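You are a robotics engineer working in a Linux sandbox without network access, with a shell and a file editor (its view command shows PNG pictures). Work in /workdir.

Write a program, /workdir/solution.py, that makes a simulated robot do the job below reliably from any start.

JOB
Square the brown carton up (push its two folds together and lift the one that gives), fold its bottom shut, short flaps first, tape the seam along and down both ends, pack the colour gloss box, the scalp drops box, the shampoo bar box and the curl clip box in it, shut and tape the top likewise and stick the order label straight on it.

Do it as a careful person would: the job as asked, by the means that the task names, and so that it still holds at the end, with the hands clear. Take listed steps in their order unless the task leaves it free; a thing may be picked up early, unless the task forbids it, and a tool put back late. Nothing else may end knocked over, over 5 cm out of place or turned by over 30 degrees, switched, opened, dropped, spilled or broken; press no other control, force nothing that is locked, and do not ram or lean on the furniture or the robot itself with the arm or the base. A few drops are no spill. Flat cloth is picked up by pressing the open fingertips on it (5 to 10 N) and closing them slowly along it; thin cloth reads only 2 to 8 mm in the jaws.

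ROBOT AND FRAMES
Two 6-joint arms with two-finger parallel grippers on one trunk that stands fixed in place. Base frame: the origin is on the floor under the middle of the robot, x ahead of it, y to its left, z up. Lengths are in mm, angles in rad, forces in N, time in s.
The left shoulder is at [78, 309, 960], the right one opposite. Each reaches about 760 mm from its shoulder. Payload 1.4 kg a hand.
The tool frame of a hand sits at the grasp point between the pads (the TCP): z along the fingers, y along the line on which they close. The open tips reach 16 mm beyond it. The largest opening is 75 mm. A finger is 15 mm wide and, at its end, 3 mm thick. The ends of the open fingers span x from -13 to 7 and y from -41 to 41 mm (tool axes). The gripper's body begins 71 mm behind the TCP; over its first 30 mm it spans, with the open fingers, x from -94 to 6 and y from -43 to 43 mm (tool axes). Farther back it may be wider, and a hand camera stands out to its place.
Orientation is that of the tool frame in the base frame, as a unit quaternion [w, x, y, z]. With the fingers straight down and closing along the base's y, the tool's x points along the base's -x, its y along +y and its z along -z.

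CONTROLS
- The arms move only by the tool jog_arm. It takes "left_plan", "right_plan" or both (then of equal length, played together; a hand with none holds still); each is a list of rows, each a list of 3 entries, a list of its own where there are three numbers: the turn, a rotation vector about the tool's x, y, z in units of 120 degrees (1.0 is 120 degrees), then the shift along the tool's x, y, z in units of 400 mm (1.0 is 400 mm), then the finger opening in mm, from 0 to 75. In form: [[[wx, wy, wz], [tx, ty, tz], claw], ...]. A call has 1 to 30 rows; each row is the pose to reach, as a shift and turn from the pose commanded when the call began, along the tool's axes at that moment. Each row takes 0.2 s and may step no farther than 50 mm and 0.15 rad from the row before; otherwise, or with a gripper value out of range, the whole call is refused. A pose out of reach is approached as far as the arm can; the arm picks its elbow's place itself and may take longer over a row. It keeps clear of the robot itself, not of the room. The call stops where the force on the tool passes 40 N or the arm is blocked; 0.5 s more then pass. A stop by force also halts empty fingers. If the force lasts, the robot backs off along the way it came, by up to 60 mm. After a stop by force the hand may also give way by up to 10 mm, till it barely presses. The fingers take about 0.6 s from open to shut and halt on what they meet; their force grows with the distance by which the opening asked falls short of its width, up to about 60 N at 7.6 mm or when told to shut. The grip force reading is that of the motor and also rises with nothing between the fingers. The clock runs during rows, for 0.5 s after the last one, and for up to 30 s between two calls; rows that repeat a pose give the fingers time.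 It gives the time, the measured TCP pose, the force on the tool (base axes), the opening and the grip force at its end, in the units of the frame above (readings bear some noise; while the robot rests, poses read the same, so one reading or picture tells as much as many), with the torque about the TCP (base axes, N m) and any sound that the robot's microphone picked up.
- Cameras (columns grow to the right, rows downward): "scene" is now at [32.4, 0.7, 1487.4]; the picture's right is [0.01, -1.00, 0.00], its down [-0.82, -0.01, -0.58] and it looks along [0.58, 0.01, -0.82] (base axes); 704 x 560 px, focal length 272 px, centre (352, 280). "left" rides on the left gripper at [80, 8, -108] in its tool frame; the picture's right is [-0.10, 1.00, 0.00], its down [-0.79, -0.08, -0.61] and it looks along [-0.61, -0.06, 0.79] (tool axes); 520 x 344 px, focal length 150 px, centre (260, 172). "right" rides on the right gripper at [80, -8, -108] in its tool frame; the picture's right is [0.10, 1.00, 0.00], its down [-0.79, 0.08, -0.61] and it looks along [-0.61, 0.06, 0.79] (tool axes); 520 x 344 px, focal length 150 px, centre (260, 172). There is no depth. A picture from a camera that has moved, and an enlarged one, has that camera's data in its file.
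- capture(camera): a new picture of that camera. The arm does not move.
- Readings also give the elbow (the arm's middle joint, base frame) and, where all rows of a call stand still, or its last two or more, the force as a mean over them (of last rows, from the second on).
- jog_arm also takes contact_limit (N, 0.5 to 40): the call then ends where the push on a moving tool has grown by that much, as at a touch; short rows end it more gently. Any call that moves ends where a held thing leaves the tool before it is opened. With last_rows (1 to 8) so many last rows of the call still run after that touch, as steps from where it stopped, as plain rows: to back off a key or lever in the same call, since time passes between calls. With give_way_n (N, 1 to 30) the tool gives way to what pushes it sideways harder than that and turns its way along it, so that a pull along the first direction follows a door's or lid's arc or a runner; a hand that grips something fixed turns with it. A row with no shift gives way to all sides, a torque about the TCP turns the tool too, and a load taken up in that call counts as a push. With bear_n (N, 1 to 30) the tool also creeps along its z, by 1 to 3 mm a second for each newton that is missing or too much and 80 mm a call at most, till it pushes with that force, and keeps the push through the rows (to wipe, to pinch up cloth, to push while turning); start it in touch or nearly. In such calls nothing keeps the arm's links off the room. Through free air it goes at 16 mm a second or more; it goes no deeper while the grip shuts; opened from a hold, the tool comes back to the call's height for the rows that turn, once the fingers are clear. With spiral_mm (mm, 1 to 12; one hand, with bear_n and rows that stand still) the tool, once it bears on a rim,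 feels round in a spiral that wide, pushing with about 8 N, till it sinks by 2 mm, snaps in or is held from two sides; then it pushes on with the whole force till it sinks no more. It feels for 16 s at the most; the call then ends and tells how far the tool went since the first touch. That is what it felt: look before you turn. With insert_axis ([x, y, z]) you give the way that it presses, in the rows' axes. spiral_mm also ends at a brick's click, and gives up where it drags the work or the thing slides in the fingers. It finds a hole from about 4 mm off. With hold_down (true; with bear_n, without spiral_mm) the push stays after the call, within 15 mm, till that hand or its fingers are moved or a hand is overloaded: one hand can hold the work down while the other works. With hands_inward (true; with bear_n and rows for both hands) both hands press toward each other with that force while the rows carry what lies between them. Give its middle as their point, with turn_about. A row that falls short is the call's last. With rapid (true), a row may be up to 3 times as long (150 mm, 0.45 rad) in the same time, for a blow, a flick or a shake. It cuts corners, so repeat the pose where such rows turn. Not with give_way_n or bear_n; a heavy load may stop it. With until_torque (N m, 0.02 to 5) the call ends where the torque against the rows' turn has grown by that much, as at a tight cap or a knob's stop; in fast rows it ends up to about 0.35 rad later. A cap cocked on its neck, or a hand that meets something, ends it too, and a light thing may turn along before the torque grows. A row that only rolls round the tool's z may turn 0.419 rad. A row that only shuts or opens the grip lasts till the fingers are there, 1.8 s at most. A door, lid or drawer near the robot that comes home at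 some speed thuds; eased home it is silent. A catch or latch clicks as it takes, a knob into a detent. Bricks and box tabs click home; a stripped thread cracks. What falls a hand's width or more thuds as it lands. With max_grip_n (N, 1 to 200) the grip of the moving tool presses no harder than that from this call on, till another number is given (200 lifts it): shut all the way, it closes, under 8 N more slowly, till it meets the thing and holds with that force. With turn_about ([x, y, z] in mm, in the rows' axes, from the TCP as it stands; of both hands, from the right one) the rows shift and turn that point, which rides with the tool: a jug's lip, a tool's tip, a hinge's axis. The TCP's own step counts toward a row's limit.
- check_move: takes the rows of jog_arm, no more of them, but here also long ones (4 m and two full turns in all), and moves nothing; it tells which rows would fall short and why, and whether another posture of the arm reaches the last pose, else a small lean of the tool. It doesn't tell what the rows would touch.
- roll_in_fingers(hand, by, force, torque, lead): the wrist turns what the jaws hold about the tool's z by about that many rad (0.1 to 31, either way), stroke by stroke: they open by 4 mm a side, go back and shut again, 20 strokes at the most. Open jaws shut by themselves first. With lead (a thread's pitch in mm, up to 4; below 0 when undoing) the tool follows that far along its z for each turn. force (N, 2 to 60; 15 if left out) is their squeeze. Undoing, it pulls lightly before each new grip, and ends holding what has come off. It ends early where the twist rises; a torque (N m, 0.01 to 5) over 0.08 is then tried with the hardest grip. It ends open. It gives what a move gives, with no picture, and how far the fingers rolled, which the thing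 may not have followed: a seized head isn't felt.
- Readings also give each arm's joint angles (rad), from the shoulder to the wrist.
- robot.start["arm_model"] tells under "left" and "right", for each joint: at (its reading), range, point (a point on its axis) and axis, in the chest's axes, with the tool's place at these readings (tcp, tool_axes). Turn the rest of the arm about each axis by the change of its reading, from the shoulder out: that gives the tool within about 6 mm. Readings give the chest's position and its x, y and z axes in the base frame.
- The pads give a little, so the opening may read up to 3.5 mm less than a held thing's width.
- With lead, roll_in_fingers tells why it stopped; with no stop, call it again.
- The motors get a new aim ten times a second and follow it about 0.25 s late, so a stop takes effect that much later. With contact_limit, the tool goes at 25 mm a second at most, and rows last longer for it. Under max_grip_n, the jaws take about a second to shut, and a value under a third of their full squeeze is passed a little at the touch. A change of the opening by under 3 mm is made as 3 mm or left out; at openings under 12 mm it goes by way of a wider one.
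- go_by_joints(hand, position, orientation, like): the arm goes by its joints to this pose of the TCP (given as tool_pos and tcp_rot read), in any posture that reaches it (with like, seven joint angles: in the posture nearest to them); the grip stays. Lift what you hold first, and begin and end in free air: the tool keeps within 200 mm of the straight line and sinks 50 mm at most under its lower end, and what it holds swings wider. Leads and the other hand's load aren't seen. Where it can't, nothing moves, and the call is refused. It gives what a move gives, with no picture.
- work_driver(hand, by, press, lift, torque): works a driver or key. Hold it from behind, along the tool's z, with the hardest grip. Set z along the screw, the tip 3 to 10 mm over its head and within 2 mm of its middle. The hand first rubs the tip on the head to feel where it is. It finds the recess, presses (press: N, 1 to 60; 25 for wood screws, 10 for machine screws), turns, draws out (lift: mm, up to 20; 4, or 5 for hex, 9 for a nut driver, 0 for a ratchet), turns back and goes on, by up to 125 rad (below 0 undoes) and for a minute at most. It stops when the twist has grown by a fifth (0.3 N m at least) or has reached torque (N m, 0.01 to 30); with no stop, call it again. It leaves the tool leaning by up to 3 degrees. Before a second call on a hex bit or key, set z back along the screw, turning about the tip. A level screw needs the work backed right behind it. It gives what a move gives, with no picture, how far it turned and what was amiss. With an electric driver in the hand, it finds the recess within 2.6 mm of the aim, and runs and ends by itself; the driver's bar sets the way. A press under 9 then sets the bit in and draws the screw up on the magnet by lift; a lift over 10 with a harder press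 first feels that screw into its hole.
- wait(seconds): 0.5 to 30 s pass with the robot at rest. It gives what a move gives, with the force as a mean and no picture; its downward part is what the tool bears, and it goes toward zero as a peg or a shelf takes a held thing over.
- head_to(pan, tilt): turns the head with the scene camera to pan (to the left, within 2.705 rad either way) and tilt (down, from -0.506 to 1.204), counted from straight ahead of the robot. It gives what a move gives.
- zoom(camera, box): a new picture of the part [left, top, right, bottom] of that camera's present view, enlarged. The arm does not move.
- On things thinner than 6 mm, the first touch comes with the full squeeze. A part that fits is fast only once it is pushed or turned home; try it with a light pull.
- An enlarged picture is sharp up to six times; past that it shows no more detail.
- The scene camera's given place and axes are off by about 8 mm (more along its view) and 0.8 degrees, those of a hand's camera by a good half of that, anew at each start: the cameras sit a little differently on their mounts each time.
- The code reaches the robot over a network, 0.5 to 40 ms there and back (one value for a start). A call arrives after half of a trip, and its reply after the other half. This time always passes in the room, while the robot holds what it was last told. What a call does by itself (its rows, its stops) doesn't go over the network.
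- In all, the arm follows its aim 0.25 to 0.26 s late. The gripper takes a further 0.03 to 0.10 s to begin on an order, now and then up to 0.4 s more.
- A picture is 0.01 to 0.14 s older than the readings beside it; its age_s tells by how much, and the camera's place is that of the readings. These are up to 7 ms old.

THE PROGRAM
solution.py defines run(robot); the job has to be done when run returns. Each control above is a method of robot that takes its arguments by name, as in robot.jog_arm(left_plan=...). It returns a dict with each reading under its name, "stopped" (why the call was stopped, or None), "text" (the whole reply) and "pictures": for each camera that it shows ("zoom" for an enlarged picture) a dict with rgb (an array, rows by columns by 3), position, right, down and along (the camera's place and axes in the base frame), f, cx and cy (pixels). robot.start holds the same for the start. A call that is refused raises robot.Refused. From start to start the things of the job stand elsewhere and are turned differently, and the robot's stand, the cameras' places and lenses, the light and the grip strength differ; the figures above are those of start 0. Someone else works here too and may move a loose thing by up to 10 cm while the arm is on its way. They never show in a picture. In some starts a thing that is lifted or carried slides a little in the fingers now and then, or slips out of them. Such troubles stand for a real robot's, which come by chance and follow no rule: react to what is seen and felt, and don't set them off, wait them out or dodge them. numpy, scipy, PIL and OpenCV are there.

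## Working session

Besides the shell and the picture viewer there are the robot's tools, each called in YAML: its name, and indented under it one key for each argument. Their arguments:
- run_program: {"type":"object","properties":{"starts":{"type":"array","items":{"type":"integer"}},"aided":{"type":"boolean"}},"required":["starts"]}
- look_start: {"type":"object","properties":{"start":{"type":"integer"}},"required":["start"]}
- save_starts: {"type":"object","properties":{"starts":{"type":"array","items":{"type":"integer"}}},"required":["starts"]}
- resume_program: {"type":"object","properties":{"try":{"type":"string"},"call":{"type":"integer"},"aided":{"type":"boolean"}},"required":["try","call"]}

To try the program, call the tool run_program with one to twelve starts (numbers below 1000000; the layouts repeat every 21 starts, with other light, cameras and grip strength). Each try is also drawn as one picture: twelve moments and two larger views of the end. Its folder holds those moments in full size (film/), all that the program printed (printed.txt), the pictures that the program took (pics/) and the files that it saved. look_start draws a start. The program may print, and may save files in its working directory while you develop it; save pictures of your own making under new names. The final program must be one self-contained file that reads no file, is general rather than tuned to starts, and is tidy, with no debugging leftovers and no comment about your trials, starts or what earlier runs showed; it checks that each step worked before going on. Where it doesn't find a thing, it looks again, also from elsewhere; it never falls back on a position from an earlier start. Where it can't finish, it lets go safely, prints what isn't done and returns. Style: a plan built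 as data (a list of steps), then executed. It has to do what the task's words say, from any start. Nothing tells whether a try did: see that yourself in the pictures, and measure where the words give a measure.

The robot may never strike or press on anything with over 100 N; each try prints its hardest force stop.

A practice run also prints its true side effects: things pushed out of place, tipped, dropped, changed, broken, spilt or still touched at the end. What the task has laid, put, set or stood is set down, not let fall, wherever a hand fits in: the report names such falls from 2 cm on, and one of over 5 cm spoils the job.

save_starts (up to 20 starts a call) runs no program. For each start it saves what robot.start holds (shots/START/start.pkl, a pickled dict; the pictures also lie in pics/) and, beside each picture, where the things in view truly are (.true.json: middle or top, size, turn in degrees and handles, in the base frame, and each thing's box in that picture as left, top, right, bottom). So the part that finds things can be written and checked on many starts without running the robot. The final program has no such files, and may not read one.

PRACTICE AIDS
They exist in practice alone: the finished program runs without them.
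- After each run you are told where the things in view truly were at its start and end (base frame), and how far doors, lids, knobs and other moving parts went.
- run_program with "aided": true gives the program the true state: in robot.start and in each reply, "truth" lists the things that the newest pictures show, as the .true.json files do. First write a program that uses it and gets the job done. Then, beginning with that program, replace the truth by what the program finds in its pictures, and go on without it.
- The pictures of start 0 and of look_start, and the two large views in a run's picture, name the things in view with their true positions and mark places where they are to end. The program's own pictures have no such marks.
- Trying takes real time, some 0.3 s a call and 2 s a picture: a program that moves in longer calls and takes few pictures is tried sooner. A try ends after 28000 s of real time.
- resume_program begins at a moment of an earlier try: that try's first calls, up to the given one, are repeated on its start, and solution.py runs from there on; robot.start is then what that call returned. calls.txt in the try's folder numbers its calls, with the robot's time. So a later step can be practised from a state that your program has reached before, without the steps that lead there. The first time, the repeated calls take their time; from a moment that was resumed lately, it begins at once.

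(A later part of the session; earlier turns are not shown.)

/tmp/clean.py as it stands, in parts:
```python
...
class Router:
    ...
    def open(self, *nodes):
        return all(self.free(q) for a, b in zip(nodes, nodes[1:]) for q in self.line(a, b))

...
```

```bash
cd /workdir; cat src/72_flaps.py src/80_plan.py
```

```text
# ---------------------------------------------------------------- folding flaps

FACING = dict(zip(WALLS, WALLS[2:] + WALLS[:2]))
SPRINGS_BACK_TO = 0.6


@dataclass
class Touch:
    """Fingertips on the outer face of a flap at some angle, so far from its crease and from its middle; a radius under 0 is on the wall.

    They push so hard, dipping by so much from square to the face, and brace so hard along the crease; a push under 0 is a gap of so many mm.
    A firm touch presses the flap on the goods and is not to move it. A padded one is made with one pad of the open jaws,
    which does not slip as the fingers' sides do. A hooked one reaches over the flap and draws it by its edge.
    A diving one leans the hand outward until it has to go down into the carton.
    """
    key: tuple
    angle: float
    push: float
    radius: float
    aside: float = 0.0
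    firm: bool = False
    dip: float = 0.0
    brace: float = 0.0
    manner: str = "plain"

    def on(self, carton, R, **changes):
        touch, (hinge, on, inward) = replace(self, **changes), carton.hinge(*self.key)
        crease, central = carton.wall(self.key[0]).axes[:, 0], unit(level(carton.centre - hinge))
        square, way = (cos(angle) * across - sin(angle) * on for angle, across in ((touch.angle, inward), (touch.angle + self.dip, central)))
        point = carton.on_flap(*self.key, touch.angle, self.radius) + self.aside * crease
        force = (touch.push * way + self.brace * crease) * (touch.push > 0)
        if self.manner == "diving":
            R = rot(np.cross(inward, on), np.interp(touch.angle, (100, 132), (16, 0))) @ R
        tip = touching(point, square, R, touch.push).tip
        if self.manner == "padded":
            grip = 38 + 1.6 * max(-touch.push, 0)
            return tip_at(tip + (grip / 2 + 3) * np.sign(R[:, 1] @ inward) * R[:, 1], R, grip, force)
        return tip_at(tip, R, 0.0, force)

    def stances(self, carton):
        """The tool axes with which it may be made."""
        inward, scale = carton.hinge(*self.key)[2], 1 if self.key[0] in SHORT else (1.25, 1.75)
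        pointing = [np.tan(np.radians(lean)) * inward + np.tan(np.radians(tilt)) * np.cross(inward, EZ) - EZ
                    for lean, tilt in np.multiply(grid((8, 33, 4), (-24, 25, 6)), scale)]
        return {"plain": downward(60),
                "hooked": [R for R in downward(60) if R[:, 2] @ inward < -0.2],
                "padded": [frame(z, y=side * inward) for z in pointing for side in (1, -1)],
                "diving": [frame(z, x=side * (inward - EZ / 5)) for z in pointing for side in (1, -1)]}[self.manner]


def bending(carton, key, angles, aside=0.0, manner=None):
    """The touches that bend a flap on from where it rests through these angles, or till it lies on the goods.

    A long flap is pushed somewhat downward from the start, or the carton would tip over; the near one by a pad, the far one by its edge.
    """
    rest, limit, dip = carton.flaps[key], free_swing(carton, key), 24 * (key[0] in LONG)
    manner = manner or ("padded" if carton.hinge(*key)[2][0] > 0 else "hooked")
    return [Touch(key, max(angle, rest), 4 * np.clip((angle - rest) / 14, 0, 1), 52 + 4 * (manner == "padded"), aside, dip=np.clip(34 - angle, 0, dip), manner=manner)
            if angle <= limit else Touch(key, limit, 10, 52, firm=True, manner=manner) for angle in angles]


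def propping(touches):
    """The touches on the facing wall that take up the level push of these."""
    return [Touch((FACING[touch.key[0]], touch.key[1]), 0, max(touch.push * cos(touch.angle), 0.5), -12) for touch in touches]


def holding(carton, short, long, angles, nearer, force):
    """Both hands' touches where one first presses a short flap down on the goods, out of the way of the long flap that the other then bends.

    That one pushes so much nearer to it than the middle, or the carton would turn about the pressing finger.
    """
    pressed, turned_down = carton.wall(short[0]).axes, carton.wall(long[0]).axes
    touches = bending(carton, long, angles, -nearer * np.sign(pressed[:, 1] @ turned_down[:, 0]))
    swing, side = free_swing(carton, short), np.sign(turned_down[:, 1] @ pressed[:, 0])
    presses = [Touch(short, angle, push, 45, 30 * side, True, min(98 - angle, 0))
               for angle, push in zip(np.linspace(SPRINGS_BACK_TO * swing - 6, swing + 6, 6), (0, 1, 3, 4, 8, force))]
    braces = [replace(presses[-1], brace=-1.2 * side * touch.push * cos(touch.angle)) for touch in touches]
    return [replace(touches[0], push=-7)] * len(presses) + touches, presses + braces


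def stages(first, last):
    return [*np.arange(first, last, 9), last, last]


def free_swing(carton, key):
    """How far a flap can be bent before it meets the goods, up to as far as it needs."""
    goods = [carton.shell.bears(box) for box in carton.goods.values()]
    return next((angle - 2 for angle in range(92, 149, 2) if goods and clearance([carton.folded(key[:1], key[1], angle).flap(*key)], goods) < 0), 148)


def bent(carton, touches, k, share=1.0):
    """The carton with the flaps as both hands' touches have them at this stage."""
    angles = {course[k].key: course[k].angle for course in touches.values() if course[k].radius > 0}
    return replace(carton, flaps={**carton.flaps, **{key: max(share * angle, carton.flaps[key]) for key, angle in angles.items()}})


def plan_folding(job, touches):
    """The tool axes with which the hands go through these touches; and the ease."""
    carton, last = job.carton, len(touches["left"]) - 1
    among = {k: job.solids("carton") + bent(carton, touches, k).solids() for k in (0, last // 3, last // 2, 2 * last // 3, last - 2)}

    def station(touch, axes, k):
        return touch.on(carton, axes, push=max(touch.push, 0) * (1 if touch.firm else 2) if k else -22), among[k]

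    return job.aim(lambda h, axes: [station(touches[h][k], axes, k) for k in among], {h: course[0].stances(carton) for h, course in touches.items()})


def work_through(job, touches, R):
    """Lead the hands from stage to stage, and give the last one reached.

    What a crease takes is not known, and a finger that went on without its flap would slide down it: so at each stage they push harder till it follows.
    Pads that have taken hold draw the carton square, so that the short flaps pass between the long walls.
    """
    body, effort, lag = job.body, 1.0, 0.0
    for k in range(1, len(touches["left"])):
        stage = {h: course[k] for h, course in touches.items()}
        working = [h for h, touch in stage.items() if touch.push > 0 and not touch.firm]
        for _ in range(10):
            ways = {h: touch.on(job.carton, R[h], push=touch.push * (effort if h in working else 1)) for h, touch in stage.items()}
            try:
                body.move(**ways, step=5, hold=1)
            except Crowded:
                effort *= 0.8
                break
            lag = sum((ways[h].p - body.arms[h].p) @ ways[h].force for h in working) / max([norm(ways[h].force) for h in working], default=1)
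            log(f'  trace {k} f={effort:.1f} lag={lag:.0f}', *[f"{h[0]} a={stage[h].angle:.0f} e={(body.arms[h].p - ways[h].p).round()}" for h in SIDE])
            effort = float(np.clip(effort + lag / 25, 0.5, 3.5))
            if lag < 6:
                break
        if lag > 12 or max(arm.miss()[0] for arm in body.arms.values()) > 36:
            break
        if all(touch.manner == "padded" and touch.push > 2 for touch in stage.values()):
            job.carton = job.carton.squarer(5)
    return k


def fold(job, pairs):
    """Go through the easiest of these pairs of touches, each with its cost, whose pushes balance, and hold on till the creases have set;
    whether they got to the end."""
    body = job.body
    choices = [(cost, dict(zip(SIDE, order))) for cost, pair in pairs for order in (pair, pair[::-1])]
    choices = [(cost, touches) for cost, touches in choices if np.subtract(*(touches[h][0].on(job.carton, DOWN).p[1] for h in SIDE)) > -90]
    touches = feasible(best_of(choices, lambda touches: [plan_folding(job, touches)[1]]), "fold the flaps")
    R = plan_folding(job, touches)[0]
    log('fold', {h: (course[-1].key, course[-1].aside) for h, course in touches.items()})

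    def at(k, push, share=1.0):
        return {h: course[k].on(job.carton, R[h], angle=share * course[k].angle, push=push) for h, course in touches.items()}

    job.travel(exact=1, **at(0, -22))
    planned = job.carton
    if norm(glimpse(job, shear=1).centre - planned.centre) > 15 or abs(wrap(job.carton.yaw - planned.yaw)) > 6:
        raise Failed("the carton has moved")
    body.move(**at(0, -7), exact=2, tag='near')
    last = work_through(job, touches, R)
    body.wait(5)
    job.carton = bent(job.carton, touches, last, SPRINGS_BACK_TO)
    for push, share in ((0, 0.83), (0, 0.66), (0, 0.5), (-16, 0.45)):
        body.move(**at(last, push, share), step=10)
    return last > len(touches["left"]) - 3


def flap_angles(job, names, end, *guesses):
    """Measure these flaps, which may also stand at any of these angles; the head cannot tell a short flap's angle finely."""
    job.park()
    carton = job.carton
    shapes = [replace(carton, flaps={**carton.flaps, **{(name, end): angle for name, angle in zip(names, angles) if angle is not None}})
              for angles in product((None, *guesses), repeat=len(names))]
    carton = measure(job, *shapes[1:], flaps=[(name, end) for name in LONG], shear=2)
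    return [carton.flaps[name, end] for name in names]


def fold_short(job, end):
    """A flap springs back by two fifths, so the short ones are bent well past shut: else the long ones would catch on their corners.

    The open tube would fold up between two fingers that slip, so its flaps are begun with the pads.
    """
    if end == BOTTOM:
        stand_up(job)
    else:
        bring(job, job.work_spot, nearest_yaw(measure(job), WORK_YAW), 30)
    for manner, last in (("padded", 72), ("diving", 148))[end == TOP:]:
        rest = min(job.carton.flaps[name, end] for name in SHORT)
        if rest < last / 2 or manner == "diving":
            through = fold(job, [(0, [bending(job.carton, (name, end), stages(rest, last), manner=manner) for name in SHORT])])
            if min(flap_angles(job, SHORT, end, 0)) < 35 or not through:
                raise Failed("the short flaps do not stay down")


def fold_long(job, end):
    """One after the other, while the other hand props the facing wall, or holds down a short flap till a long one keeps it down.

    The carton is turned each time so that the two arms have room beside each other.
    """
    risen = [name for name in SHORT if free_swing(job.carton, (name, end)) < 135]
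    for tries, force in enumerate((20, 25, 25, 25, 25)):
        courses = {(name, end): stages(angle, 87) for name, angle in zip(LONG, flap_angles(job, LONG, end, 10)) if angle < 42}
        if not courses:
            return
        if tries == len(courses) == 2:
            fold_short(job, end)
        held, far = risen and len(courses) == 2, any(job.carton.hinge(*key)[2] @ heading(15) < 0 for key in courses)
        bring(job, job.work_spot, nearest_yaw(job.carton, 90 if held else 100 if far else 135), 36)
        if held:
            fold(job, [((50 - nearer) / 80, holding(job.carton, (risen[0], end), *course, nearer, force)) for course in courses.items() for nearer in (50, 35, 20)])
        else:
            fold(job, [(0, (touches, propping(touches))) for touches in (bending(job.carton, *course) for course in courses.items())])
        job.carton = job.carton.folded(risen, end, 86)
    raise Failed("the long flaps do not fold")


def on_seam(carton, along, above=0.0, aside=0.0):
    """A point on the upper end of the standing carton, so far from its middle toward the robot's left and away from it."""
    d = seam_way(carton)
    return carton.centre + along * d + aside * np.cross(d, EZ) + ((HEIGHT + BOARD) / 2 + above) * EZ


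def hold_shut(job, end, beside, force=14):
    """Press the long flaps down with the left hand's fingers astride the seam, and keep them so, clear of the right hand at this waypoint."""
    body, carton = job.body, job.carton
    shut = carton.folded(WALLS, end, 90)
    among = job.solids("carton") + shut.solids()

    def at(R, above, grip, share=0.0):
        return tip_at(on_seam(carton, 76, above), R, grip, -share * force * EZ)

    R = feasible(job.aim(lambda h, axes: [(at(axes, above, 44), among) if h == "left" else (beside, TRUNK) for above in (0, 30, 60)],
                         {"left": astride(np.cross(seam_way(carton), EZ)), "right": [beside.R]}), "hold the flaps")["left"]
    job.travel(exact=1, left=at(R, 64, 70))
    body.move(left=[at(R, 36, 70), at(R, 22, 58, 0.5), at(R, 10, 46, 0.8), at(R, 1, 40, 1)], step=6, hold=2, tag='shut')
    job.carton = shut
    untaped = not any((name, end) in job.taped for name in SHORT)
    flaps = glimpse(job, *(shut.folded([name], end, 50) for name in LONG if untaped), shear=1).flaps
    if body.left.tip[2] - on_seam(carton, 76)[2] > 12 or min(flaps[name, end] for name in LONG) < 90:
        raise Failed("the long flaps do not shut")




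# ---------------------------------------------------------------- the plan

ATTEMPTS = 4


@dataclass
class Step:
    what: str
    do: callable
    args: tuple = ()


PLAN = [Step("look the table over", survey),
        Step("make room for the carton", make_room),
        Step("square the carton up", square_up),
        Step("fold the bottom's short flaps", fold_short, (BOTTOM,)),
        Step("fold the bottom's long flaps", fold_long, (BOTTOM,)),
        Step("tape the bottom over one end", tape, (BOTTOM,)),
        Step("tape the bottom over the other end", tape, (BOTTOM,)),
        Step("turn the carton upright", turn_upright),
        *(Step(f"pack the {name}", pack, (name,)) for name in BOXES),
        Step("fold the top's short flaps", fold_short, (TOP,)),
        Step("fold the top's long flaps", fold_long, (TOP,)),
        Step("tape the top over one end", tape, (TOP,)),
        Step("tape the top over the other end", tape, (TOP,)),
        Step("lay the label on the carton", lay_label),
        Step("press the label down", press_label),
        Step("put the tape gun back", return_gun)]


def let_go(job, for_good):
    """After a mishap: stop pushing, let go of what should not be held, put back what is, and take the hands away.

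    The label, which would stick wherever it is put, stays in the hand while there is another try.
    """
    body = job.body
    for hand in SIDE:
        body.halt(hand)
    if job.slipped():
        note_fall(job)
    body.move(**{h: Way(grip=min(arm.width + 30, OPEN) if job.idle(h) and not arm.goal.grip and arm.width > 1 else None) for h, arm in body.arms.items()},
              hold=3)
    for hand in SIDE:
        with suppress(Crowded):
            body.back_off(hand, job.solids())
    with suppress(Failed):
        job.park(*filter(job.idle, SIDE))
    if job.held and (job.held.name != LABEL or for_good):
        put_back(job)
    job.park(*filter(job.idle, SIDE))


def attempt(job, step):
    """Whether the step was done; after a mishap it is begun again from a new look."""
    for k in range(1, ATTEMPTS + 1):
        try:
            step.do(job, *step.args)
            return True
        except (Failed, job.body.robot.Refused) as mishap:
            print(f"{step.what}: {mishap}")
            log('MISHAP', step.what, mishap, '#', job.body.robot.n)
        for _ in range(3):
            with suppress(Failed, job.body.robot.Refused):
                let_go(job, k == ATTEMPTS)
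                break
        else:
            break
    return False


def run(robot):
    job = Job(robot)
    for k, step in enumerate(PLAN):
        if not attempt(job, step):
            print("Not done: " + "; ".join(left.what for left in PLAN[k:]) + ".")
            return
    print("The carton is packed, taped and labelled.")
```

```bash
cd /workdir; cat src/60_job.py src/62_survey.py src/30_things.py
```

```text
# ---------------------------------------------------------------- the job

PARKED = {hand: Way(vec(170, 560 * side, 1000), rot(EZ, 60 * side) @ DOWN) for hand, side in SIDE.items()}
ABOVE_THE_TABLE = standing(620, -100, TABLE, 0, (700, 760, HEIGHT + 2 * FLAP))


@dataclass
class Held:
    """A thing in a hand: how and from where it was taken, and how it sits in the tool's axes."""
    name: str
    hand: str
    hold: "Hold"
    origin: Solid
    seat: Solid

    def at(self, thing, force=ZERO):
        """The waypoint that brings it to this place."""
        R = thing.axes @ self.seat.axes.T
        return Way(thing.centre - R @ self.seat.centre, R, 0.0, force, ZERO)


class Job:
    """What is known of the table, and the means to look and to move."""

    def __init__(self, robot):
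        self.body = Body(robot)
        self.eyes = Eyes(self.body)
        self.things = {}
        self.carton = FLAT
        self.held = self.work_spot = self.packing_spot = self.lane = self.gun_home = self.stroked = None
        self.taped = set()

    def solids(self, *without):
        solids = TRUNK + [thing.bears(part) for name, thing in self.things.items() if name not in without for part in kind_for(name, thing).bulk]
        return solids + ([] if "carton" in without else self.carton.solids())

    def screens(self, name):
        """What may stand between a camera and this thing."""
        goods = [self.carton.shell.bears(box) for box in self.carton.goods.values()]
        return self.solids(name, "table", *((GUN, "label feeder") if name == LABEL else ()))[len(TRUNK):] + goods

    def top(self, margin=0):
        """The table's top: from where to where it reaches in x and in y."""
        corners = self.things["table"].corners()[:, :2]
        return np.column_stack([np.sort(corners, 0)[3] + margin, np.sort(corners, 0)[4] - margin])

    def on_table(self, solids):
        """How far within the table's rim these solids lie."""
        points, (low, high) = np.vstack([solid.corners()[:, :2] for solid in solids]), self.top().T
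        return min((points - low).min(), (high - points).min())

    def slipped(self):
        return self.held is not None and self.body.arms[self.held.hand].width < min(self.held.hold.width - 1, 3)

    def idle(self, hand):
        return not self.body.arms[hand].goal.force.any() and not (self.held and self.held.hand == hand)

    def travel(self, exact=0, shun=(), **goals):
        """Through free air; a hand that has nothing to do gets out of the way."""
        away = {h: PARKED[h] for h, arm in self.body.arms.items() if self.idle(h) and norm(arm.goal.p - PARKED[h].p) > 1}
        self.body.travel([*self.solids(), *shun], exact, **{**away, **goals})

    def park(self, *hands):
        self.body.travel(self.solids(), **{hand: PARKED[hand] for hand in hands or SIDE})

    def aim(self, stations, options):
        """For each hand, those of its optional tool axes with which it takes its stations most easily, apart from the other hand; and the ease.

        stations(hand, axes) gives the waypoints, each among its solids.
        """
        ranked = {}
        for hand, choices in options.items():
            eases = [(least(self.body.eases(hand, stations(hand, R))), R) for R in choices]
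            ranked[hand] = [(ease, R, [self.body.arms[hand].claims(way) for way, _ in stations(hand, R)])
                            for ease, R in sorted(eases, key=lambda pair: pair[1][2, 2] / 20 - pair[0])[:60]]

        def checks(choice):
            yield from (ease for ease, _, _ in choice)
            for one, other in combinations(choice, 2):
                yield from (np.interp(leeway(a, b), (-25, 12, 50), (-1, 0.5, 1)) for a, b in zip(one[2], other[2]))

        choice, ease = best_of([(sum(1 + R[2, 2] for _, R, _ in choice) / 40, choice) for choice in product(*ranked.values())], checks)
        log("aim", round(ease, 2), [(h[0], round(e, 2), R[:, 2].round(2).tolist(), R[:, 0].round(2).tolist()) for h, (e, R, _) in zip(ranked, choice or ())])
        return {hand: R for hand, (_, R, _) in zip(ranked, choice or ())}, ease


def least(eases):
    """The least of some eases, 1 at most; one under 0 is bad enough."""
    low = 1.0
    for ease in eases:
        low = min(low, ease)
        if low < 0:
            break
    return low


def feasible(found, what):
    """What a search found, if it can be done at all."""
    option, ease = found
    if ease < BARELY:
        raise Failed(f"no way to {what}")
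    return option


@lru_cache(maxsize=None)
def downward(most):
    """Tool axes that lean by up to so much from straight down, to all sides and at every roll."""
    leans = [(0, 0)] + [(lean, side) for lean in range(12, most + 1, 12) for side in np.linspace(0, 360, 6 + lean // 4, endpoint=False)]
    return [rot(heading(side + 90), -lean) @ rot(EZ, roll) @ DOWN for lean, side in leans for roll in range(0, 360, 30)]


def astride(across, leans=range(-60, 61, 5)):
    """Tool axes that close along this level line, at any lean."""
    return [frame(rot(across, lean) @ -EZ, y=side * across) for lean in leans for side in (1, -1)]


def view(job, hand, target, toward, distance, span, shun=()):
    """A picture of the target from a hand's camera, looking past its fingers and what they hold in about this direction."""
    arm, other, solids = job.body.arms[hand], job.body.arms[OTHER[hand]], [*job.solids(), *shun]
    (eye, axes), other = job.eyes.mounts[hand], other.spheres_at(other.goal)
    own = np.vstack([hand_spheres(hand, round(arm.goal.grip))[:-3], arm.load.spheres])
    ranges = np.linalg.norm(own[:, :3] - eye, axis=1)
    rays = [rot(EY, up) @ rot(axes[:, 1], aside) @ axes[:, 2] for up, aside in product((0, 15, 30), (-45, -30, 0, 30, 45))]
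    rays = [ray for ray in rays if (np.arccos((own[:, :3] - eye) @ ray / ranges) - np.arcsin(np.minimum(own[:, 3] / ranges, 1))).min() > 0.12]
    straight = frame(toward, x=vec(0.3, 0.2, 0.9))
    options = []
    for lean, ray, roll in product((0, 20, 40), rays, range(0, 360, 30)):
        for side in range(0, 360, 45 if lean else 360):
            R = straight @ rot(heading(side), lean) @ rot(EZ, roll) @ frame(ray, y=EY).T
            way = Way(target - R @ (eye + distance * ray), R, arm.goal.grip)
            options.append((lean / 100 + norm(arm.solve(way) - arm.q) / 8, way))

    def checks(way):
        yield from job.body.eases(hand, [(way, solids)])
        yield min(gaps(arm.spheres_at(way), solids).min() / 25, apart(arm.spheres_at(way), other) / 60)

    job.travel(shun=shun, **{hand: feasible(best_of(options, checks), "get a good view")})
    return job.eyes.look(hand, target, span)


def clear_picture(job, solids, span, movable=tuple(SIDE)):
    """A picture of these solids from the head, with an arm parked first if it hides much of them and is free to go."""
    points = np.vstack([solid.outline()[:, :3] for solid in solids])
    whole, arms = job.eyes.placed(job.eyes.whole["scene"]), job.body.arms
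    column, row = np.clip(whole.pixels(points), 0, whole.size - 1).astype(int).T
    hiding = [hand for hand in movable if whole.covered(arms[hand].spheres(arms[hand].q, arms[hand].width))[row, column].mean() > 0.12]
    if hiding:
        job.park(*hiding)
    return job.eyes.look("scene", points.mean(0), span)


def glances(job, solids, span, movable=tuple(SIDE)):
    """Pictures in which a thing should show, each with how far from its last place to seek it there:
    one close up from the head, and if the arms are free a wide one and one from each hand, high over all that may stand on the table."""
    yield clear_picture(job, solids, span, movable), 120
    if len(movable) == 2:
        middle = np.mean([solid.centre for solid in solids], 0)
        job.park()
        yield job.eyes.look("scene", middle, span + 500), 330
        for hand in SIDE:
            with suppress(Failed):
                yield view(job, hand, middle, unit(level(middle - shoulder_of(hand))) - 1.2 * EZ, 450, 1000, [ABOVE_THE_TABLE]), 330


def find(job, name):
    thing = job.things[name]
    kind, place, others = kind_for(name, thing), place_of(thing), job.screens(name)
    for picture, reach in glances(job, kind.parts(place), 320 + max(kind.size)):
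        found = kind.confirm(place, [picture], others)
        if found is None:
            found = kind.seek(round_about(place, reach), [picture], others)
        if found is not None:
            job.things[name] = kind.at(*found)
            return job.things[name]
    raise Failed(f"the {name} is not to be seen")


def seen_from(job, hand, name, thing):
    """The exact place of a thing that should lie here, as the hand over it sees it; None if it is not there."""
    kind = replace(kind_for(name, thing), foot=thing.centre[2] - thing.size[2] / 2)
    found = kind.confirm(np.r_[place_of(thing), 0], [job.eyes.look(hand, thing.centre, 2.2 * max(thing.size))], job.screens(name))
    return None if found is None else kind.at(*found)


def scan_flap(job, carton, picture, key):
    """The carton with this flap at the angle at which its free edges lie best on the picture's; those that show on its crease tell nothing."""
    others = [solid for solid in carton.solids() if norm(solid.centre - carton.flap(*key).centre) > 1] + job.screens("carton")
    across = unit(np.cross(carton.wall(key[0]).axes[:, 0], carton.hinge(*key)[0] - picture.p))

    def support(angle):
        flaps = [carton.folded(key[:1], key[1], angle).flap(*key)]
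        tracing = Tracing(picture, flaps, others, None, 12)
        free = ramp(np.abs((tracing.points(flaps) - picture.p) @ across), 5, 10)
        return free @ (tracing.scores(np.zeros(len(free))) - 0.4) - abs(angle - carton.flaps[key]) / 12

    return carton.folded(key[:1], key[1], max(range(-20, 93, 2), key=support))


def fit_carton(job, known, picture, flaps, shear):
    """The carton as the picture shows it near this guess, and how well it fits."""
    def fitted(guess, doubt):
        def carton(v):
            return guess.placed(*v[:3], angle=v[3], flaps={**guess.flaps, **dict(zip(flaps, v[4:]))})

        values = np.r_[place_of(guess), guess.angle, [guess.flaps[key] for key in flaps]]
        found, score = fit(lambda v: carton(v).solids(), values, (5, 5, 3, shear, *[doubt] * len(flaps)), [picture], job.screens("carton"), reaches=(14, 6, 3))
        return carton(found), score

    carton, score = fitted(known, 0)
    for key in 2 * list(flaps):
        carton = scan_flap(job, carton, picture, key)
    return fitted(carton, 3) if flaps else (carton, score)


def measure(job, *guesses, flaps=(), shear=0.0, movable=tuple(SIDE)):
    """Look at the carton and note how it stands: as known, or as one of these guesses. These flaps may have moved, and its squareness by about shear.

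    The farther a fit is from what is known, the better it has to be; one that reaches into the leaflet is none.
    """
    for picture, reach in glances(job, job.carton.solids(), 600, movable):
        maps, twists = edge_maps(picture), range(-reach // 4, reach // 4 + 1, 4)
        fits = [fit_carton(job, job.carton, picture, flaps, shear)]
        for guess in (job.carton, *guesses):
            shift = sweep(picture, maps, guess.solids(), job.screens("carton"), guess.centre, reach, twists)
            carton, score = fit_carton(job, guess.placed(*place_of(guess) + shift), picture, flaps, shear)
            fits.append((carton, score - norm(shift[:2]) / 4000 - 0.02 * (guess is not job.carton)))
        fits = [(carton, score) for carton, score in fits if score > 0.39 and clearance(carton.solids(), [job.things["leaflet"]]) > -25]
        if fits:
            job.carton = max(fits, key=lambda pair: pair[1])[0]
            return job.carton
    raise Failed("the carton is not as it should be")


def glimpse(job, *guesses, shear):
    """Measure the carton if enough of it shows between the hands at work."""
    with suppress(Failed):
        measure(job, *guesses, shear=shear, movable=())
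    return job.carton


# ---------------------------------------------------------------- the first look round

# Joint angles that show the table from many sides and tell each joint's error from the others', well above what lies there.
POSTURES = {
    "left": [(-0.17, 1.2, 0.63, 1.24, 0.41, 0.94), (0.65, 0.6, 0.86, 1.3, 1.88, 1.24), (1.05, 0.82, 0.94, 1.23, 2.56, 1.65),
             (0.08, 0.31, 2.66, -1.27, 0.78, 1.67), (0.52, -0.03, 2.76, -1.2, 1.46, 1.48), (-0.1, 0.48, 2.34, -1.15, 0.32, -1.11),
             (0.19, 0.12, 2.8, -1.2, 0.72, -1.73), (1.13, 0.95, 1.13, 1.23, 2.78, -0.91), (1.05, 0.77, 1.2, 1.23, 2.18, -0.58),
             (0.29, 0.54, 1.44, 1.2, 1.06, -1.67)],
    "right": [(-0.62, 0.75, 1.43, 1.29, 0.66, 0.88), (-0.55, 0.41, 2.07, 1.02, 0.35, 1.37), (0.73, 0.9, 0.85, 1.14, 2.18, 0.29),
              (0.76, 0.84, 0.61, 0.91, 2.85, 1.85), (-0.04, 0.09, 2.51, -1.25, 0.61, 1.37), (0.81, -0.22, 2.81, -1.15, 2.08, 0.88),
              (0.24, -0.02, 2.81, -1.29, 2.4, -0.73), (1.11, 0.28, 2.61, -0.99, 2.8, -1.69), (0.72, 0.55, 1.76, 1.19, 2.91, -1.71),
              (0.11, 0.36, 1.23, 1.32, 1.51, -1.21)]}
IN_FRONT = ((250, 850), (-500, 450))
UNSEEN = TRUNK + [standing(800, 0, 0, 0, (1150, 2000, 835)), standing(800, -250, 0, 0, (440, 700, 1030))]


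def look_round(job):
    """Take pictures from the head and from both hands, and learn the robot's own errors from them."""
    body, eyes = job.body, job.eyes

    def shot(picture):
        arm = body.arms.get(picture.camera)
        return picture, arm and arm.reading, landmarks(picture)

    body.travel(UNSEEN, **PARKED)
    eyes.turn_head(-0.15, 0.95)
    shots = [shot(eyes.look("scene", vec(*spot), 620)) for spot in ((720, -230, 860), (560, 100, 770), (500, -420, 760))]
    for hand, postures in POSTURES.items():
        for q in postures:
            body.travel(UNSEEN, **{hand: Way(*body.arms[hand].pose(q))})
            shots.append(shot(eyes.look(hand)))
        body.travel(UNSEEN, **{hand: PARKED[hand]})
    return calibrate(eyes, shots)


def set_level(job, pictures):
    """The pictures do not tell how high the robot stands, but the height at which the things on the table then show does."""
    rises = []
    for kind in (FLAT_KIND, *(KINDS[name] for name in BOXES)):
        for place in kind.guesses(IN_FRONT, pictures[0])[:1]:
            place, score = fit(kind.parts, np.r_[place, 0], (8, 8, 5, 8), pictures, [], kind.tint, (30, 10, 4))
            rises += [place[3]] * (score > kind.sure)
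    if len(rises) < 2:
        raise Failed("the things of the job are not to be seen")
    log('rises', np.array(rises))
    drop = np.median(rises) * EZ
    job.eyes.correct({**job.eyes.mounts, "scene": (job.eyes.mounts["scene"][0] - drop @ job.eyes.whole["scene"].R, job.eyes.mounts["scene"][1])},
                     {hand: (arm.zero, arm.shift - drop) for hand, arm in job.body.arms.items()})
    return [replace(picture, p=picture.p - drop) for picture in pictures]


def survey(job):
    pictures = look_round(job)
    pictures = set_level(job, [job.eyes.look("scene")] + pictures)

    def seek(name, kind, area):
        place = kind.seek(area, pictures, [])
        if place is None:
            raise Failed(f"the {name} is not to be seen")
        return place

    def note(name, area):
        job.things[name] = KINDS[name].at(*seek(name, KINDS[name], area))

    note("table", ((500, 850), (-420, 50)))
    (near, far), (right, left) = job.top()
    note("leaflet", ((near + 300, far - 70), (right + 200, left - 200)))
    for name in (LABEL, GUN, *BOXES):
        note(name, job.top())
    job.carton = job.carton.placed(*seek("carton", FLAT_KIND, job.top(40)))
    job.things["label feeder"] = KINDS["label feeder"].at(*job.things[LABEL].at(26, 0, 0)[:2], job.things[LABEL].yaw)
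# ---------------------------------------------------------------- the things of the job

TABLE = 740.0
LENGTH, WIDTH, HEIGHT, BOARD, FLAP = 220.0, 150.0, 96.0, 3.5, 76.0
WALLS = ("front", "right", "back", "left")
LONG, SHORT = WALLS[::2], WALLS[1::2]
BOTTOM, TOP = -1, 1
BOXES = {"colour gloss box": (36, 125, 36), "scalp drops box": (36, 100, 36), "shampoo bar box": (50, 70, 30), "curl clip box": (45, 65, 25)}
LABEL = "order label"
TRUNK = [standing(0, 0, 0, 0, (100, 100, 1550)), standing(10, 0, 822, 0, (324, 884, 49))]


@dataclass
class Carton:
    """Its axes run along the front wall from right to left, from front to back, and from bottom to top.

    The angle between its walls is 2 when it is flat; a flap's angle is 0 in line with its wall and 90 when shut.
    """
    centre: np.ndarray
    axes: np.ndarray
    angle: float = 90.0
    flaps: dict = field(default_factory=lambda: dict.fromkeys(product(WALLS, (BOTTOM, TOP)), 0.0))
    goods: dict = field(default_factory=dict)

    @property
    def shell(self):
        return Solid(self.centre, self.axes, vec(LENGTH, WIDTH, HEIGHT))

    @property
    def along(self):
        return self.axes[:, 0]

    @property
    def yaw(self):
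        return azimuth(self.along)

    def creases(self):
        """The middles of the four creases between the walls, from the front wall's left end round."""
        long, short = LENGTH * self.along, WIDTH * (sin(self.angle) * self.axes[:, 1] - cos(self.angle) * self.along)
        return [self.centre + (i * long + j * short) / 2 for i, j in ((1, -1), (-1, -1), (-1, 1), (1, 1))]

    def wall(self, name):
        """A wall, with its x along it, its y inward and its z toward the top."""
        k = WALLS.index(name)
        a, b = (self.creases() * 2)[k:k + 2]
        axes = frame(self.axes[:, 2], x=a - b)
        return Solid((a + b) / 2 - axes[:, 1] * BOARD / 2, axes, vec(norm(a - b), BOARD, HEIGHT - (0, 8)[k % 2]))

    def hinge(self, name, end):
        """The middle of a flap's crease, the way its wall runs on from there, and the way inward."""
        wall = self.wall(name)
        return wall.at(0, 0, end * wall.size[2] / 2), end * wall.axes[:, 2], wall.axes[:, 1]

    def on_flap(self, name, end, angle, radius, off=0.0):
        """A point so far from a flap's crease and so far off its outer face, with the flap at this angle."""
        point, on, inward = self.hinge(name, end)
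        return point + radius * (cos(angle) * on + sin(angle) * inward) + (BOARD / 2 + off) * (sin(angle) * on - cos(angle) * inward)

    def flap(self, name, end):
        wall, point = self.wall(name), self.hinge(name, end)[0]
        middle = self.on_flap(name, end, self.flaps[name, end], FLAP / 2, -BOARD / 2)
        return Solid(middle, frame(middle - point, x=wall.axes[:, 0]), vec(wall.size[0] - 4, BOARD, FLAP))

    def solids(self):
        return [self.wall(name) for name in WALLS] + [self.flap(*key) for key in self.flaps]

    def holds(self, thing):
        return self.axes[2, 2] > 0.9 and bool((np.abs(self.shell.local(thing).centre[:2]) < self.shell.size[:2] / 2).all())

    def floor(self):
        return min(solid.corners()[:, 2].min() for solid in self.solids())

    def put(self, xy, axes=None, **changes):
        """The same carton at rest on the table somewhere else."""
        there = replace(self, centre=vec(xy[0], xy[1], 0), axes=self.axes if axes is None else axes, **changes)
        return replace(there, centre=there.centre + (TABLE - there.floor()) * EZ)

    def placed(self, x, y, yaw, **changes):
        return self.put((x, y), rot(EZ, yaw - self.yaw) @ self.axes, **changes)

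    def folded(self, names, end, angle):
        return replace(self, flaps={**self.flaps, **{(name, end): angle for name in names}})

    def sheared(self, angle):
        """At another angle, with the front wall where it is."""
        there = replace(self, angle=angle)
        return replace(there, centre=self.centre + self.creases()[0] - there.creases()[0])

    def squarer(self, most):
        """Standing, nearer to square by up to so much, with its end walls moved sideways."""
        gain = np.clip(90 - self.angle, -most, most)
        return self.placed(*self.centre[:2], self.yaw + gain * np.sign(self.axes[2, 2]), angle=self.angle + gain)


# The tape gun, in its own axes: from the handle to the roller, toward the blade's side, and up as it lies.
GUN, GUN_WEIGHT, GUN_MASS_CENTRE = "tape gun", 4.5, vec(18, -2, -2)
HANDLE, ROLL, ROLLER = vec(-50, -17.5, -4), vec(36, 10, -2), vec(141.5, -49.5, -2)
GUN_SPHERES = np.array([(u, -17.5, -2, 18) for u in range(-140, -30, 22)] + [(*(ROLL + 30 * heading(a)), 33) for a in range(0, 360, 60)]
                       + [(141.5, -49.5, n, 13) for n in (-16, 0, 16)] + [(100, -30, -18, 18), (122, -35, -14, 17), (122, -32, 12, 15)])
```

```bash
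cd /workdir; sed -n 455,512p runs/100_start57/out.txt | cut -c1-230; cat dev/last.sh; cat dev/lg.sh
```

```text
aim 1.0 [('l', 1.0, [-0.06, -0.58, -0.81], [-0.85, -0.39, 0.35]), ('r', 1.0, [0.0, 0.41, -0.91], [0.0, 0.91, 0.41])]
aim 1.0 [('l', 1.0, [-0.06, -0.58, -0.81], [-0.85, -0.39, 0.35]), ('r', 1.0, [0.0, 0.41, -0.91], [0.0, 0.91, 0.41])]
  near #951 t=1731.5 l tip=[376.2 -29.4 807.1] e=[-1.8 -0.7 -2.9] re=[ 0.1  0.4 -0.1] w=0.0
  near #951 t=1731.5 r tip=[ 456.4 -265.   811.2] e=[ 1.1 -0.7  1.1] re=[-0.  -0.  -0.3] w=0.0
  seen #957 [ 420.8 -147.1  789.8] psi=-82.7 ang=86.6 fb=90 rb=90 rt=89 bb=90 lb=90 lt=61 s=[0.57, 0.57] moved=[3.8 2.9] 7.3
  TRUE  #957 [ 418.6 -149.   790. ] psi=-82.1 ang=87.5 rt=94 lt=63 lb=90 bb=90 up=[-0.  0.] n=11
aim 0.4 [('l', 0.53, [0.36, -0.46, -0.81], [-0.11, 0.85, -0.52]), ('r', np.float64(0.4), [0.13, 0.73, -0.67], [-0.99, 0.06, -0.13])]
aim -1.0 [('l', -0.0, [0.06, -0.86, -0.5], [1.0, 0.04, 0.06]), ('r', 1.0, [0.15, 0.2, -0.97], [-0.13, 0.98, 0.18])]
aim -0.97 [('l', 0.03, [0.57, -0.48, -0.67], [-0.26, 0.67, -0.7]), ('r', np.float64(0.37), [0.0, 0.41, -0.91], [-0.87, 0.46, 0.2])]
aim -1.01 [('l', np.float64(-0.01), [0.37, -0.64, -0.67], [-0.87, -0.5, -0.0]), ('r', np.float64(0.37), [0.2, 0.35, -0.91], [-0.98, 0.04, -0.2])]
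aim 0.4 [('l', 0.86, [0.29, -0.48, -0.83], [-0.11, 0.85, -0.52]), ('r', np.float64(0.4), [0.13, 0.73, -0.67], [-0.99, 0.06, -0.13])]
aim -1.0 [('l', -0.0, [0.06, -0.86, -0.5], [1.0, 0.04, 0.06]), ('r', 1.0, [0.15, 0.2, -0.97], [-0.13, 0.98, 0.18])]
aim 0.28 [('l', np.float64(0.28), [0.57, -0.48, -0.67], [-0.26, 0.67, -0.7]), ('r', np.float64(0.37), [0.0, 0.41, -0.91], [-0.87, 0.46, 0.2])]
aim -1.01 [('l', np.float64(-0.01), [0.37, -0.64, -0.67], [-0.87, -0.5, -0.0]), ('r', np.float64(0.37), [0.2, 0.35, -0.91], [-0.98, 0.04, -0.2])]
aim 0.4 [('l', 1.0, [0.21, -0.49, -0.84], [-0.11, 0.85, -0.52]), ('r', np.float64(0.4), [0.13, 0.73, -0.67], [-0.99, 0.06, -0.13])]
aim -1.0 [('l', -0.0, [0.06, -0.86, -0.5], [1.0, 0.04, 0.06]), ('r', 1.0, [0.31, 0.21, -0.93], [-0.13, 0.98, 0.18])]
aim 0.28 [('l', np.float64(0.28), [0.57, -0.48, -0.67], [-0.26, 0.67, -0.7]), ('r', np.float64(0.37), [0.0, 0.41, -0.91], [-0.87, 0.46, 0.2])]
aim -1.01 [('l', np.float64(-0.01), [0.37, -0.64, -0.67], [-0.87, -0.5, -0.0]), ('r', np.float64(0.18), [0.13, 0.73, -0.67], [-0.45, -0.56, -0.7])]
aim 0.4 [('l', 0.53, [0.36, -0.46, -0.81], [-0.11, 0.85, -0.52]), ('r', np.float64(0.4), [0.13, 0.73, -0.67], [-0.99, 0.06, -0.13])]
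fold {'left': (('front', 1), np.float64(50.0)), 'right': (('left', 1), np.float64(30.0))}
  seen #965 [ 420.2 -148.5  789.8] psi=-82.7 ang=87.5 fb=90 rb=90 rt=89 bb=90 lb=90 lt=61 s=[0.51, 0.18] moved=[-0.7 -1.4] -0.0
  TRUE  #965 [ 418.5 -149.1  790. ] psi=-82.0 ang=87.5 lt=63 rt=94 lb=90 fb=90 bb=90 up=[0. 0.] n=11
  near #967 t=1787.9 l tip=[ 363.9 -203.2  899. ] e=[0.4 0.  0.8] re=[ 0.  -0.1 -0.1] w=48.8
  near #967 t=1787.9 r tip=[ 462.  -221.2  870.3] e=[-0.4 -0.3  0.9] re=[ 0.1  0.1 -0.1] w=0.0
  trace 1 f=1.0 lag=0 l a=-1 e=[ 0. -0. -2.] r a=66 e=[ 0. -2.  0.]
  trace 2 f=1.0 lag=0 l a=-1 e=[-0.  3. -1.] r a=76 e=[ 0.  0. -4.]
  trace 3 f=1.0 lag=0 l a=-1 e=[-2.  1. -0.] r a=87 e=[ 1. -0. -5.]
  trace 4 f=1.0 lag=0 l a=-1 e=[ 0. -1.  0.] r a=97 e=[ 1. -2. -6.]
  trace 5 f=1.0 lag=0 l a=-1 e=[-2.  4. -4.] r a=108 e=[ 4. -1.  4.]
  trace 6 f=1.0 lag=0 l a=-1 e=[-2.  1. -0.] r a=108 e=[ 4. -1.  4.]
  trace 7 f=1.0 lag=-0 l a=8 e=[-1. -1. -3.] r a=108 e=[ 2. -1.  4.]
  trace 8 f=1.0 lag=4 l a=17 e=[-7. -0. -3.] r a=108 e=[ 2. -0.  3.]
  trace 9 f=1.1 lag=9 l a=26 e=[-12.   0.  -1.] r a=108 e=[ 2. -1.  3.]
  trace 9 f=1.5 lag=7 l a=26 e=[-10.   0.  -2.] r a=108 e=[3. 0. 5.]
  trace 9 f=1.8 lag=6 l a=26 e=[-8.  0. -2.] r a=108 e=[ 2. -1.  3.]
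  trace 10 f=2.0 lag=0 l a=35 e=[-3.  1. -3.] r a=108 e=[ 5. -1.  5.]
  trace 11 f=2.0 lag=-4 l a=44 e=[ 1.  1. -5.] r a=108 e=[ 3. -1.  3.]
  trace 12 f=1.8 lag=2 l a=53 e=[-3.  1. -0.] r a=108 e=[ 3. -1.  4.]
  trace 13 f=1.9 lag=-9 l a=62 e=[ -0.   3. -10.] r a=108 e=[ 4. -1.  4.]
  trace 14 f=1.6 lag=-6 l a=71 e=[-2.  1. -7.] r a=108 e=[ 3. -1.  4.]
  trace 15 f=1.3 lag=-6 l a=80 e=[-7.  1. -7.] r a=108 e=[ 4. -1.  4.]
  trace 16 f=1.1 lag=-2 l a=87 e=[-8.  0. -3.] r a=108 e=[ 3. -1.  4.]
  trace 17 f=1.0 lag=-1 l a=87 e=[-8.  1. -1.] r a=108 e=[ 3. -0.  4.]
  unseen [0.05, 0.14, 0.15, 0.15, 0.12, 0.1, 0.4, 0.34, 0.35, 0.33, 0.24, 0.42, 0.4, 0.45, 0.39, 0.28, 0.43, 0.43, 0.38, 0.4]
  TRUE  #1010 [ 252.5 -226.3  975.8] psi=-116.2 ang=87.5 lt=89 lb=90 ft=51 bb=90 fb=90 rt=93 up=[-17.6 -35.8] n=11
MISHAP tlong the carton is not as it should be # 1010
  TEXT 1014 heard: thud, thud
  TEXT 1015 heard: thud, thud
  unseen [0.05, 0.12, 0.13, 0.1, 0.14, 0.1, 0.4, 0.35, 0.32, 0.33, 0.24, 0.42, 0.42, 0.44, 0.43, 0.2, 0.41, 0.41, 0.38, 0.4]
  TRUE  #1036 [ 134.2 -485.6  210. ] psi=-61.2 ang=87.5  up=[31.9 23.5] n=1
MISHAP tlong the carton is not as it should be # 1036
  seen #1062 [677.8 184.1 789.8] psi=-95.7 ang=89.3 fb=90 ft=26 rb=90 rt=89 bb=90 bt=54 lb=90 lt=86 s=[0.05, 0.13, 0.12, 0.15, 0.15, 0.1, 0.41, 0.34, 0.33, 0.32, 0.24, 0.42, 0.4, 0.38, 0.38, 0.21, 0.53, 0.45, 0.38, 0.38] moved=[25
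  TRUE  #1062 [ 140.5 -475.5  195.9] psi=-55.4 ang=89.3  up=[-31.4  -9.6] n=1
MISHAP tlong no way to turn the carton # 1062
  seen #1083 [654.3 495.8 789.8] psi=-83.0 ang=95.6 fb=90 ft=56 rb=90 rt=89 bb=90 bt=10 lb=90 lt=86 s=[0.14, 0.22, 0.2, 0.28, 0.22, 0.26, 0.4, 0.47, 0.42, 0.43, 0.37, 0.47, 0.51, 0.46, 0.5] moved=[-23.5 311.7] 12.7
  TRUE  #1083 [ 132.4 -463.9  189.9] psi=-36.4 ang=95.6  up=[-25.7 -12.8] n=1
aim -1.03 [('l', -0.03, [0.2, -0.35, -0.91], [-0.87, -0.5, -0.0]), ('r', -0.03, [0.2, 0.35, -0.91], [-0.46, -0.79, -0.41])]
MISHAP tlong no way to turn the carton # 1083
#!/bin/bash
# usage: last.sh ncols scale [first count] ; montage of zooms of last run
d=$(ls -d /workdir/runs/*/ | tail -1); [ -n "$RUN" ] && d=/workdir/runs/$RUN/
python3 - "$d" "$@" <<'PY'
import sys,glob,os
from PIL import Image, ImageDraw
d=sys.argv[1]; n=int(sys.argv[2]); s=float(sys.argv[3])
fs=sorted(glob.glob(d+'pics/*zoom.png'))
if len(sys.argv)>4:
    a=int(sys.argv[4]); fs=fs[a:]
    if len(sys.argv)>5: fs=fs[:int(sys.argv[5])]
w=int(704*s); h=max(int(w*Image.open(f).height/Image.open(f).width) for f in fs)
W=Image.new('RGB',(w*n,h*((len(fs)+n-1)//n)))
for j,f in enumerate(fs):
    im=Image.open(f).convert("RGB"); im=im.rotate(180) if im.width==520 and os.environ.get("FLIP") else im; im=im.resize((w,int(im.height*w/im.width)),Image.LANCZOS); ImageDraw.Draw(im).text((3,3),f.split('/')[-1][:-9],fill=(0,255,255))
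    W.paste(im,(w*(j%n),h*(j//n)))
W.save('/workdir/v/a.png'); print(d,len(fs))
PY
#!/bin/bash
# lg.sh run [n lines] [grep -v pattern]
d=$(ls -d /workdir/runs/$1 2>/dev/null || ls -d /workdir/runs/$1* | head -1); cut -c1-${W:-170} $d/out.txt | sed 's/  */ /g; s/np.float64//g' | grep -v "~~~\|File \|^cwd\|\^^^\|${3:-zzzz}" | tail -${2:-40}
```

View /workdir/runs/100_start57/film.png

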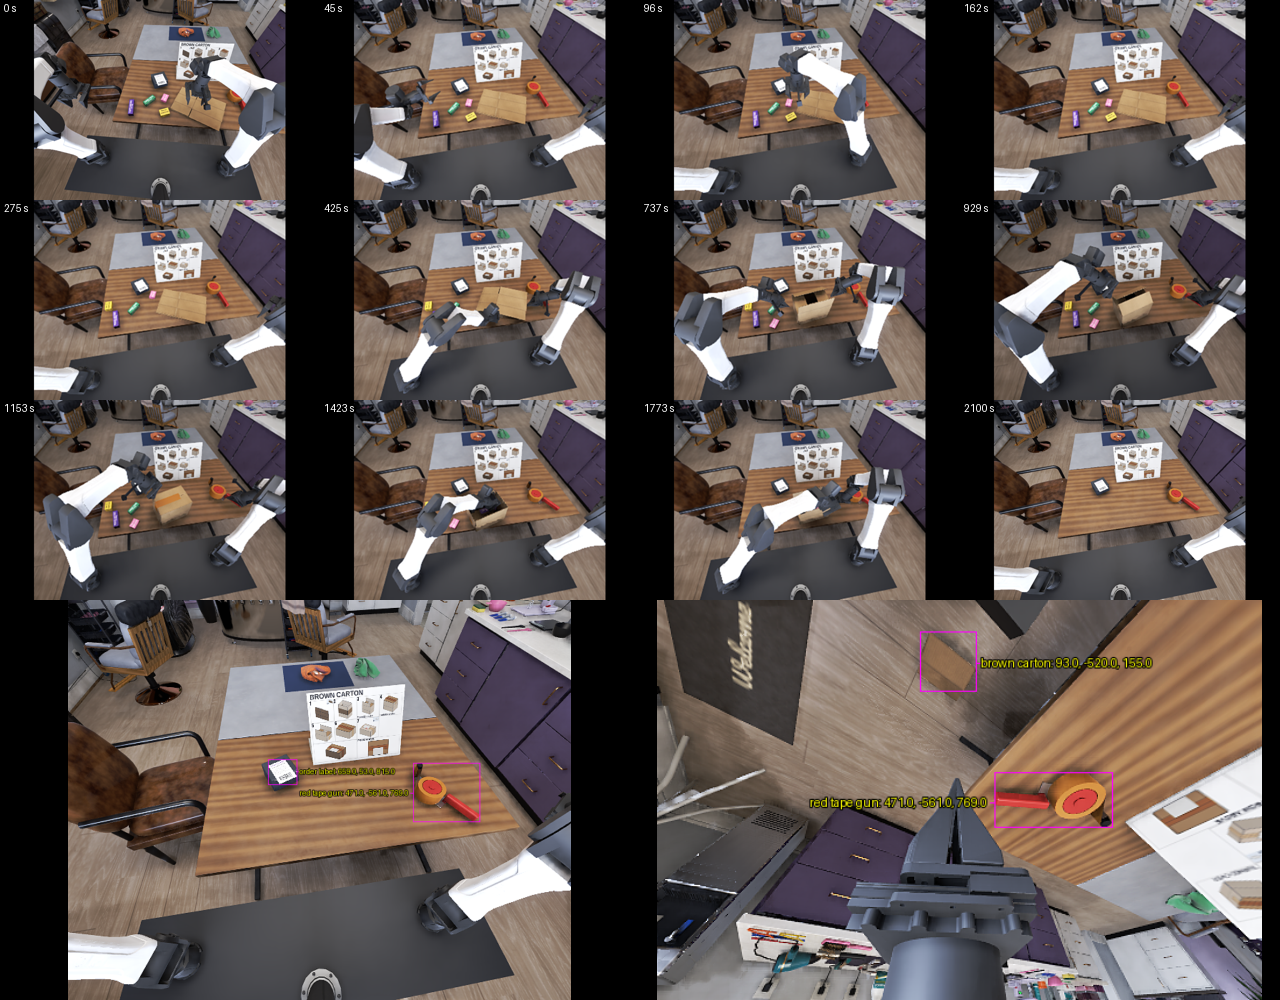

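```bash
cd /workdir; sed -n 960,1016p runs/100_start57/calls.txt | cut -c1-150; ls runs/100_start57/pics | tail -50 | tr '\n' ' '; ls runs/100_start57/film
```

```text
960 1775.3 s jog_arm
961 1781.6 s jog_arm
962 1782.3 s go_by_joints
963 1783.5 s jog_arm
964 1784.8 s jog_arm
965 1784.8 s zoom
966 1786.7 s jog_arm
967 1787.9 s jog_arm
968 1789.4 s jog_arm
969 1790.5 s jog_arm
970 1791.6 s jog_arm
971 1792.8 s jog_arm
972 1794.5 s jog_arm
973 1795.4 s jog_arm
974 1796.5 s jog_arm
975 1797.7 s jog_arm
976 1798.8 s jog_arm
977 1799.7 s jog_arm
978 1800.6 s jog_arm
979 1801.7 s jog_arm
980 1802.9 s jog_arm
981 1804.0 s jog_arm
982 1805.3 s jog_arm
983 1806.4 s jog_arm
984 1807.7 s jog_arm
985 1808.8 s jog_arm
986 1809.8 s jog_arm
987 1815.3 s wait
988 1817.3 s jog_arm
989 1818.3 s jog_arm
990 1819.3 s jog_arm
991 1820.4 s jog_arm
992 1827.0 s jog_arm
993 1828.7 s jog_arm
994 1829.5 s go_by_joints
995 1833.6 s jog_arm
996 1834.3 s go_by_joints
997 1834.3 s zoom
998 1843.8 s jog_arm
999 1844.5 s go_by_joints
1000 1845.2 s go_by_joints
1001 1845.2 s zoom
1002 1863.2 s jog_arm
1003 1863.9 s go_by_joints
1004 1864.9 s wait
1005 1864.9 s zoom
1006 1881.8 s jog_arm
1007 1882.5 s go_by_joints
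1008 1883.2 s go_by_joints
1009 1884.2 s wait
1010 1884.2 s zoom
1011 1894.6 s go_by_joints
1012 1895.3 s go_by_joints
1013 1896.6 s jog_arm
1014 1900.6 s jog_arm
1015 1901.3 s go_by_joints
1016 1902.0 s go_by_joints
771_zoom.json 771_zoom.png 772_zoom.json 772_zoom.png 784_zoom.json 784_zoom.png 787_zoom.json 787_zoom.png 794_zoom.json 794_zoom.png 807_left.json 807_left.png 827_zoom.json 827_zoom.png 828_zoom.json 828_zoom.png 832_zoom.json 832_zoom.png 838_zoom.json 838_zoom.png 851_left.json 851_left.png 869_zoom.json 869_zoom.png 874_zoom.json 874_zoom.png 875_zoom.json 875_zoom.png 881_zoom.json 881_zoom.png 894_left.json 894_left.png 912_zoom.json 912_zoom.png 913_zoom.json 913_zoom.png 914_zoom.json 914_zoom.png 920_zoom.json 920_zoom.png 932_left.json 932_left.png 950_zoom.json 950_zoom.png 954_zoom.json 954_zoom.png 965_zoom.json 965_zoom.png 971_zoom.json 971_zoom.png 00_0s.png
01_45s.png
02_96s.png
03_162s.png
04_275s.png
05_425s.png
06_737s.png
07_929s.png
08_1153s.png
09_1423s.png
10_1773s.png
11_2100s.png
```

```bash
cd /workdir; ls runs/100_start57/pics/*.png | sed 's/.*\///' | sort -n | tail -32 | tr '\n' ' '; python3 - <<'E'
import glob
from PIL import Image
fs=sorted(glob.glob('/workdir/runs/100_start57/pics/*.png'),key=lambda f:int(f.split('/')[-1].split('_')[0]))
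k=[i for i,f in enumerate(fs) if f.endswith('965_zoom.png')][0]
ims=[Image.open(f).convert('RGB') for f in fs[k:k+6]]
W=Image.new('RGB',(1500,800))
for i,im in enumerate(ims):
    im=im.resize((500,int(im.height*500/im.width))); W.paste(im,(500*(i%3),400*(i//3)))
W.save('/workdir/v/a.png'); print(fs[k:k+6])
E
```

```text
874_zoom.png 875_zoom.png 881_zoom.png 894_left.png 912_zoom.png 913_zoom.png 914_zoom.png 920_zoom.png 932_left.png 950_zoom.png 954_zoom.png 965_zoom.png 971_zoom.png 1003_zoom.png 1007_zoom.png 1019_zoom.png 1028_zoom.png 1060_zoom.png 1064_zoom.png 1068_zoom.png 1074_zoom.png 1087_zoom.png 1091_zoom.png 1095_zoom.png 1100_zoom.png 1113_zoom.png 1118_zoom.png 1122_zoom.png 1127_zoom.png 1140_zoom.png 1144_zoom.png 1148_zoom.png ['/workdir/runs/100_start57/pics/965_zoom.png', '/workdir/runs/100_start57/pics/971_zoom.png', '/workdir/runs/100_start57/pics/1003_zoom.png', '/workdir/runs/100_start57/pics/1007_zoom.png', '/workdir/runs/100_start57/pics/1019_zoom.png', '/workdir/runs/100_start57/pics/1028_zoom.png']
```

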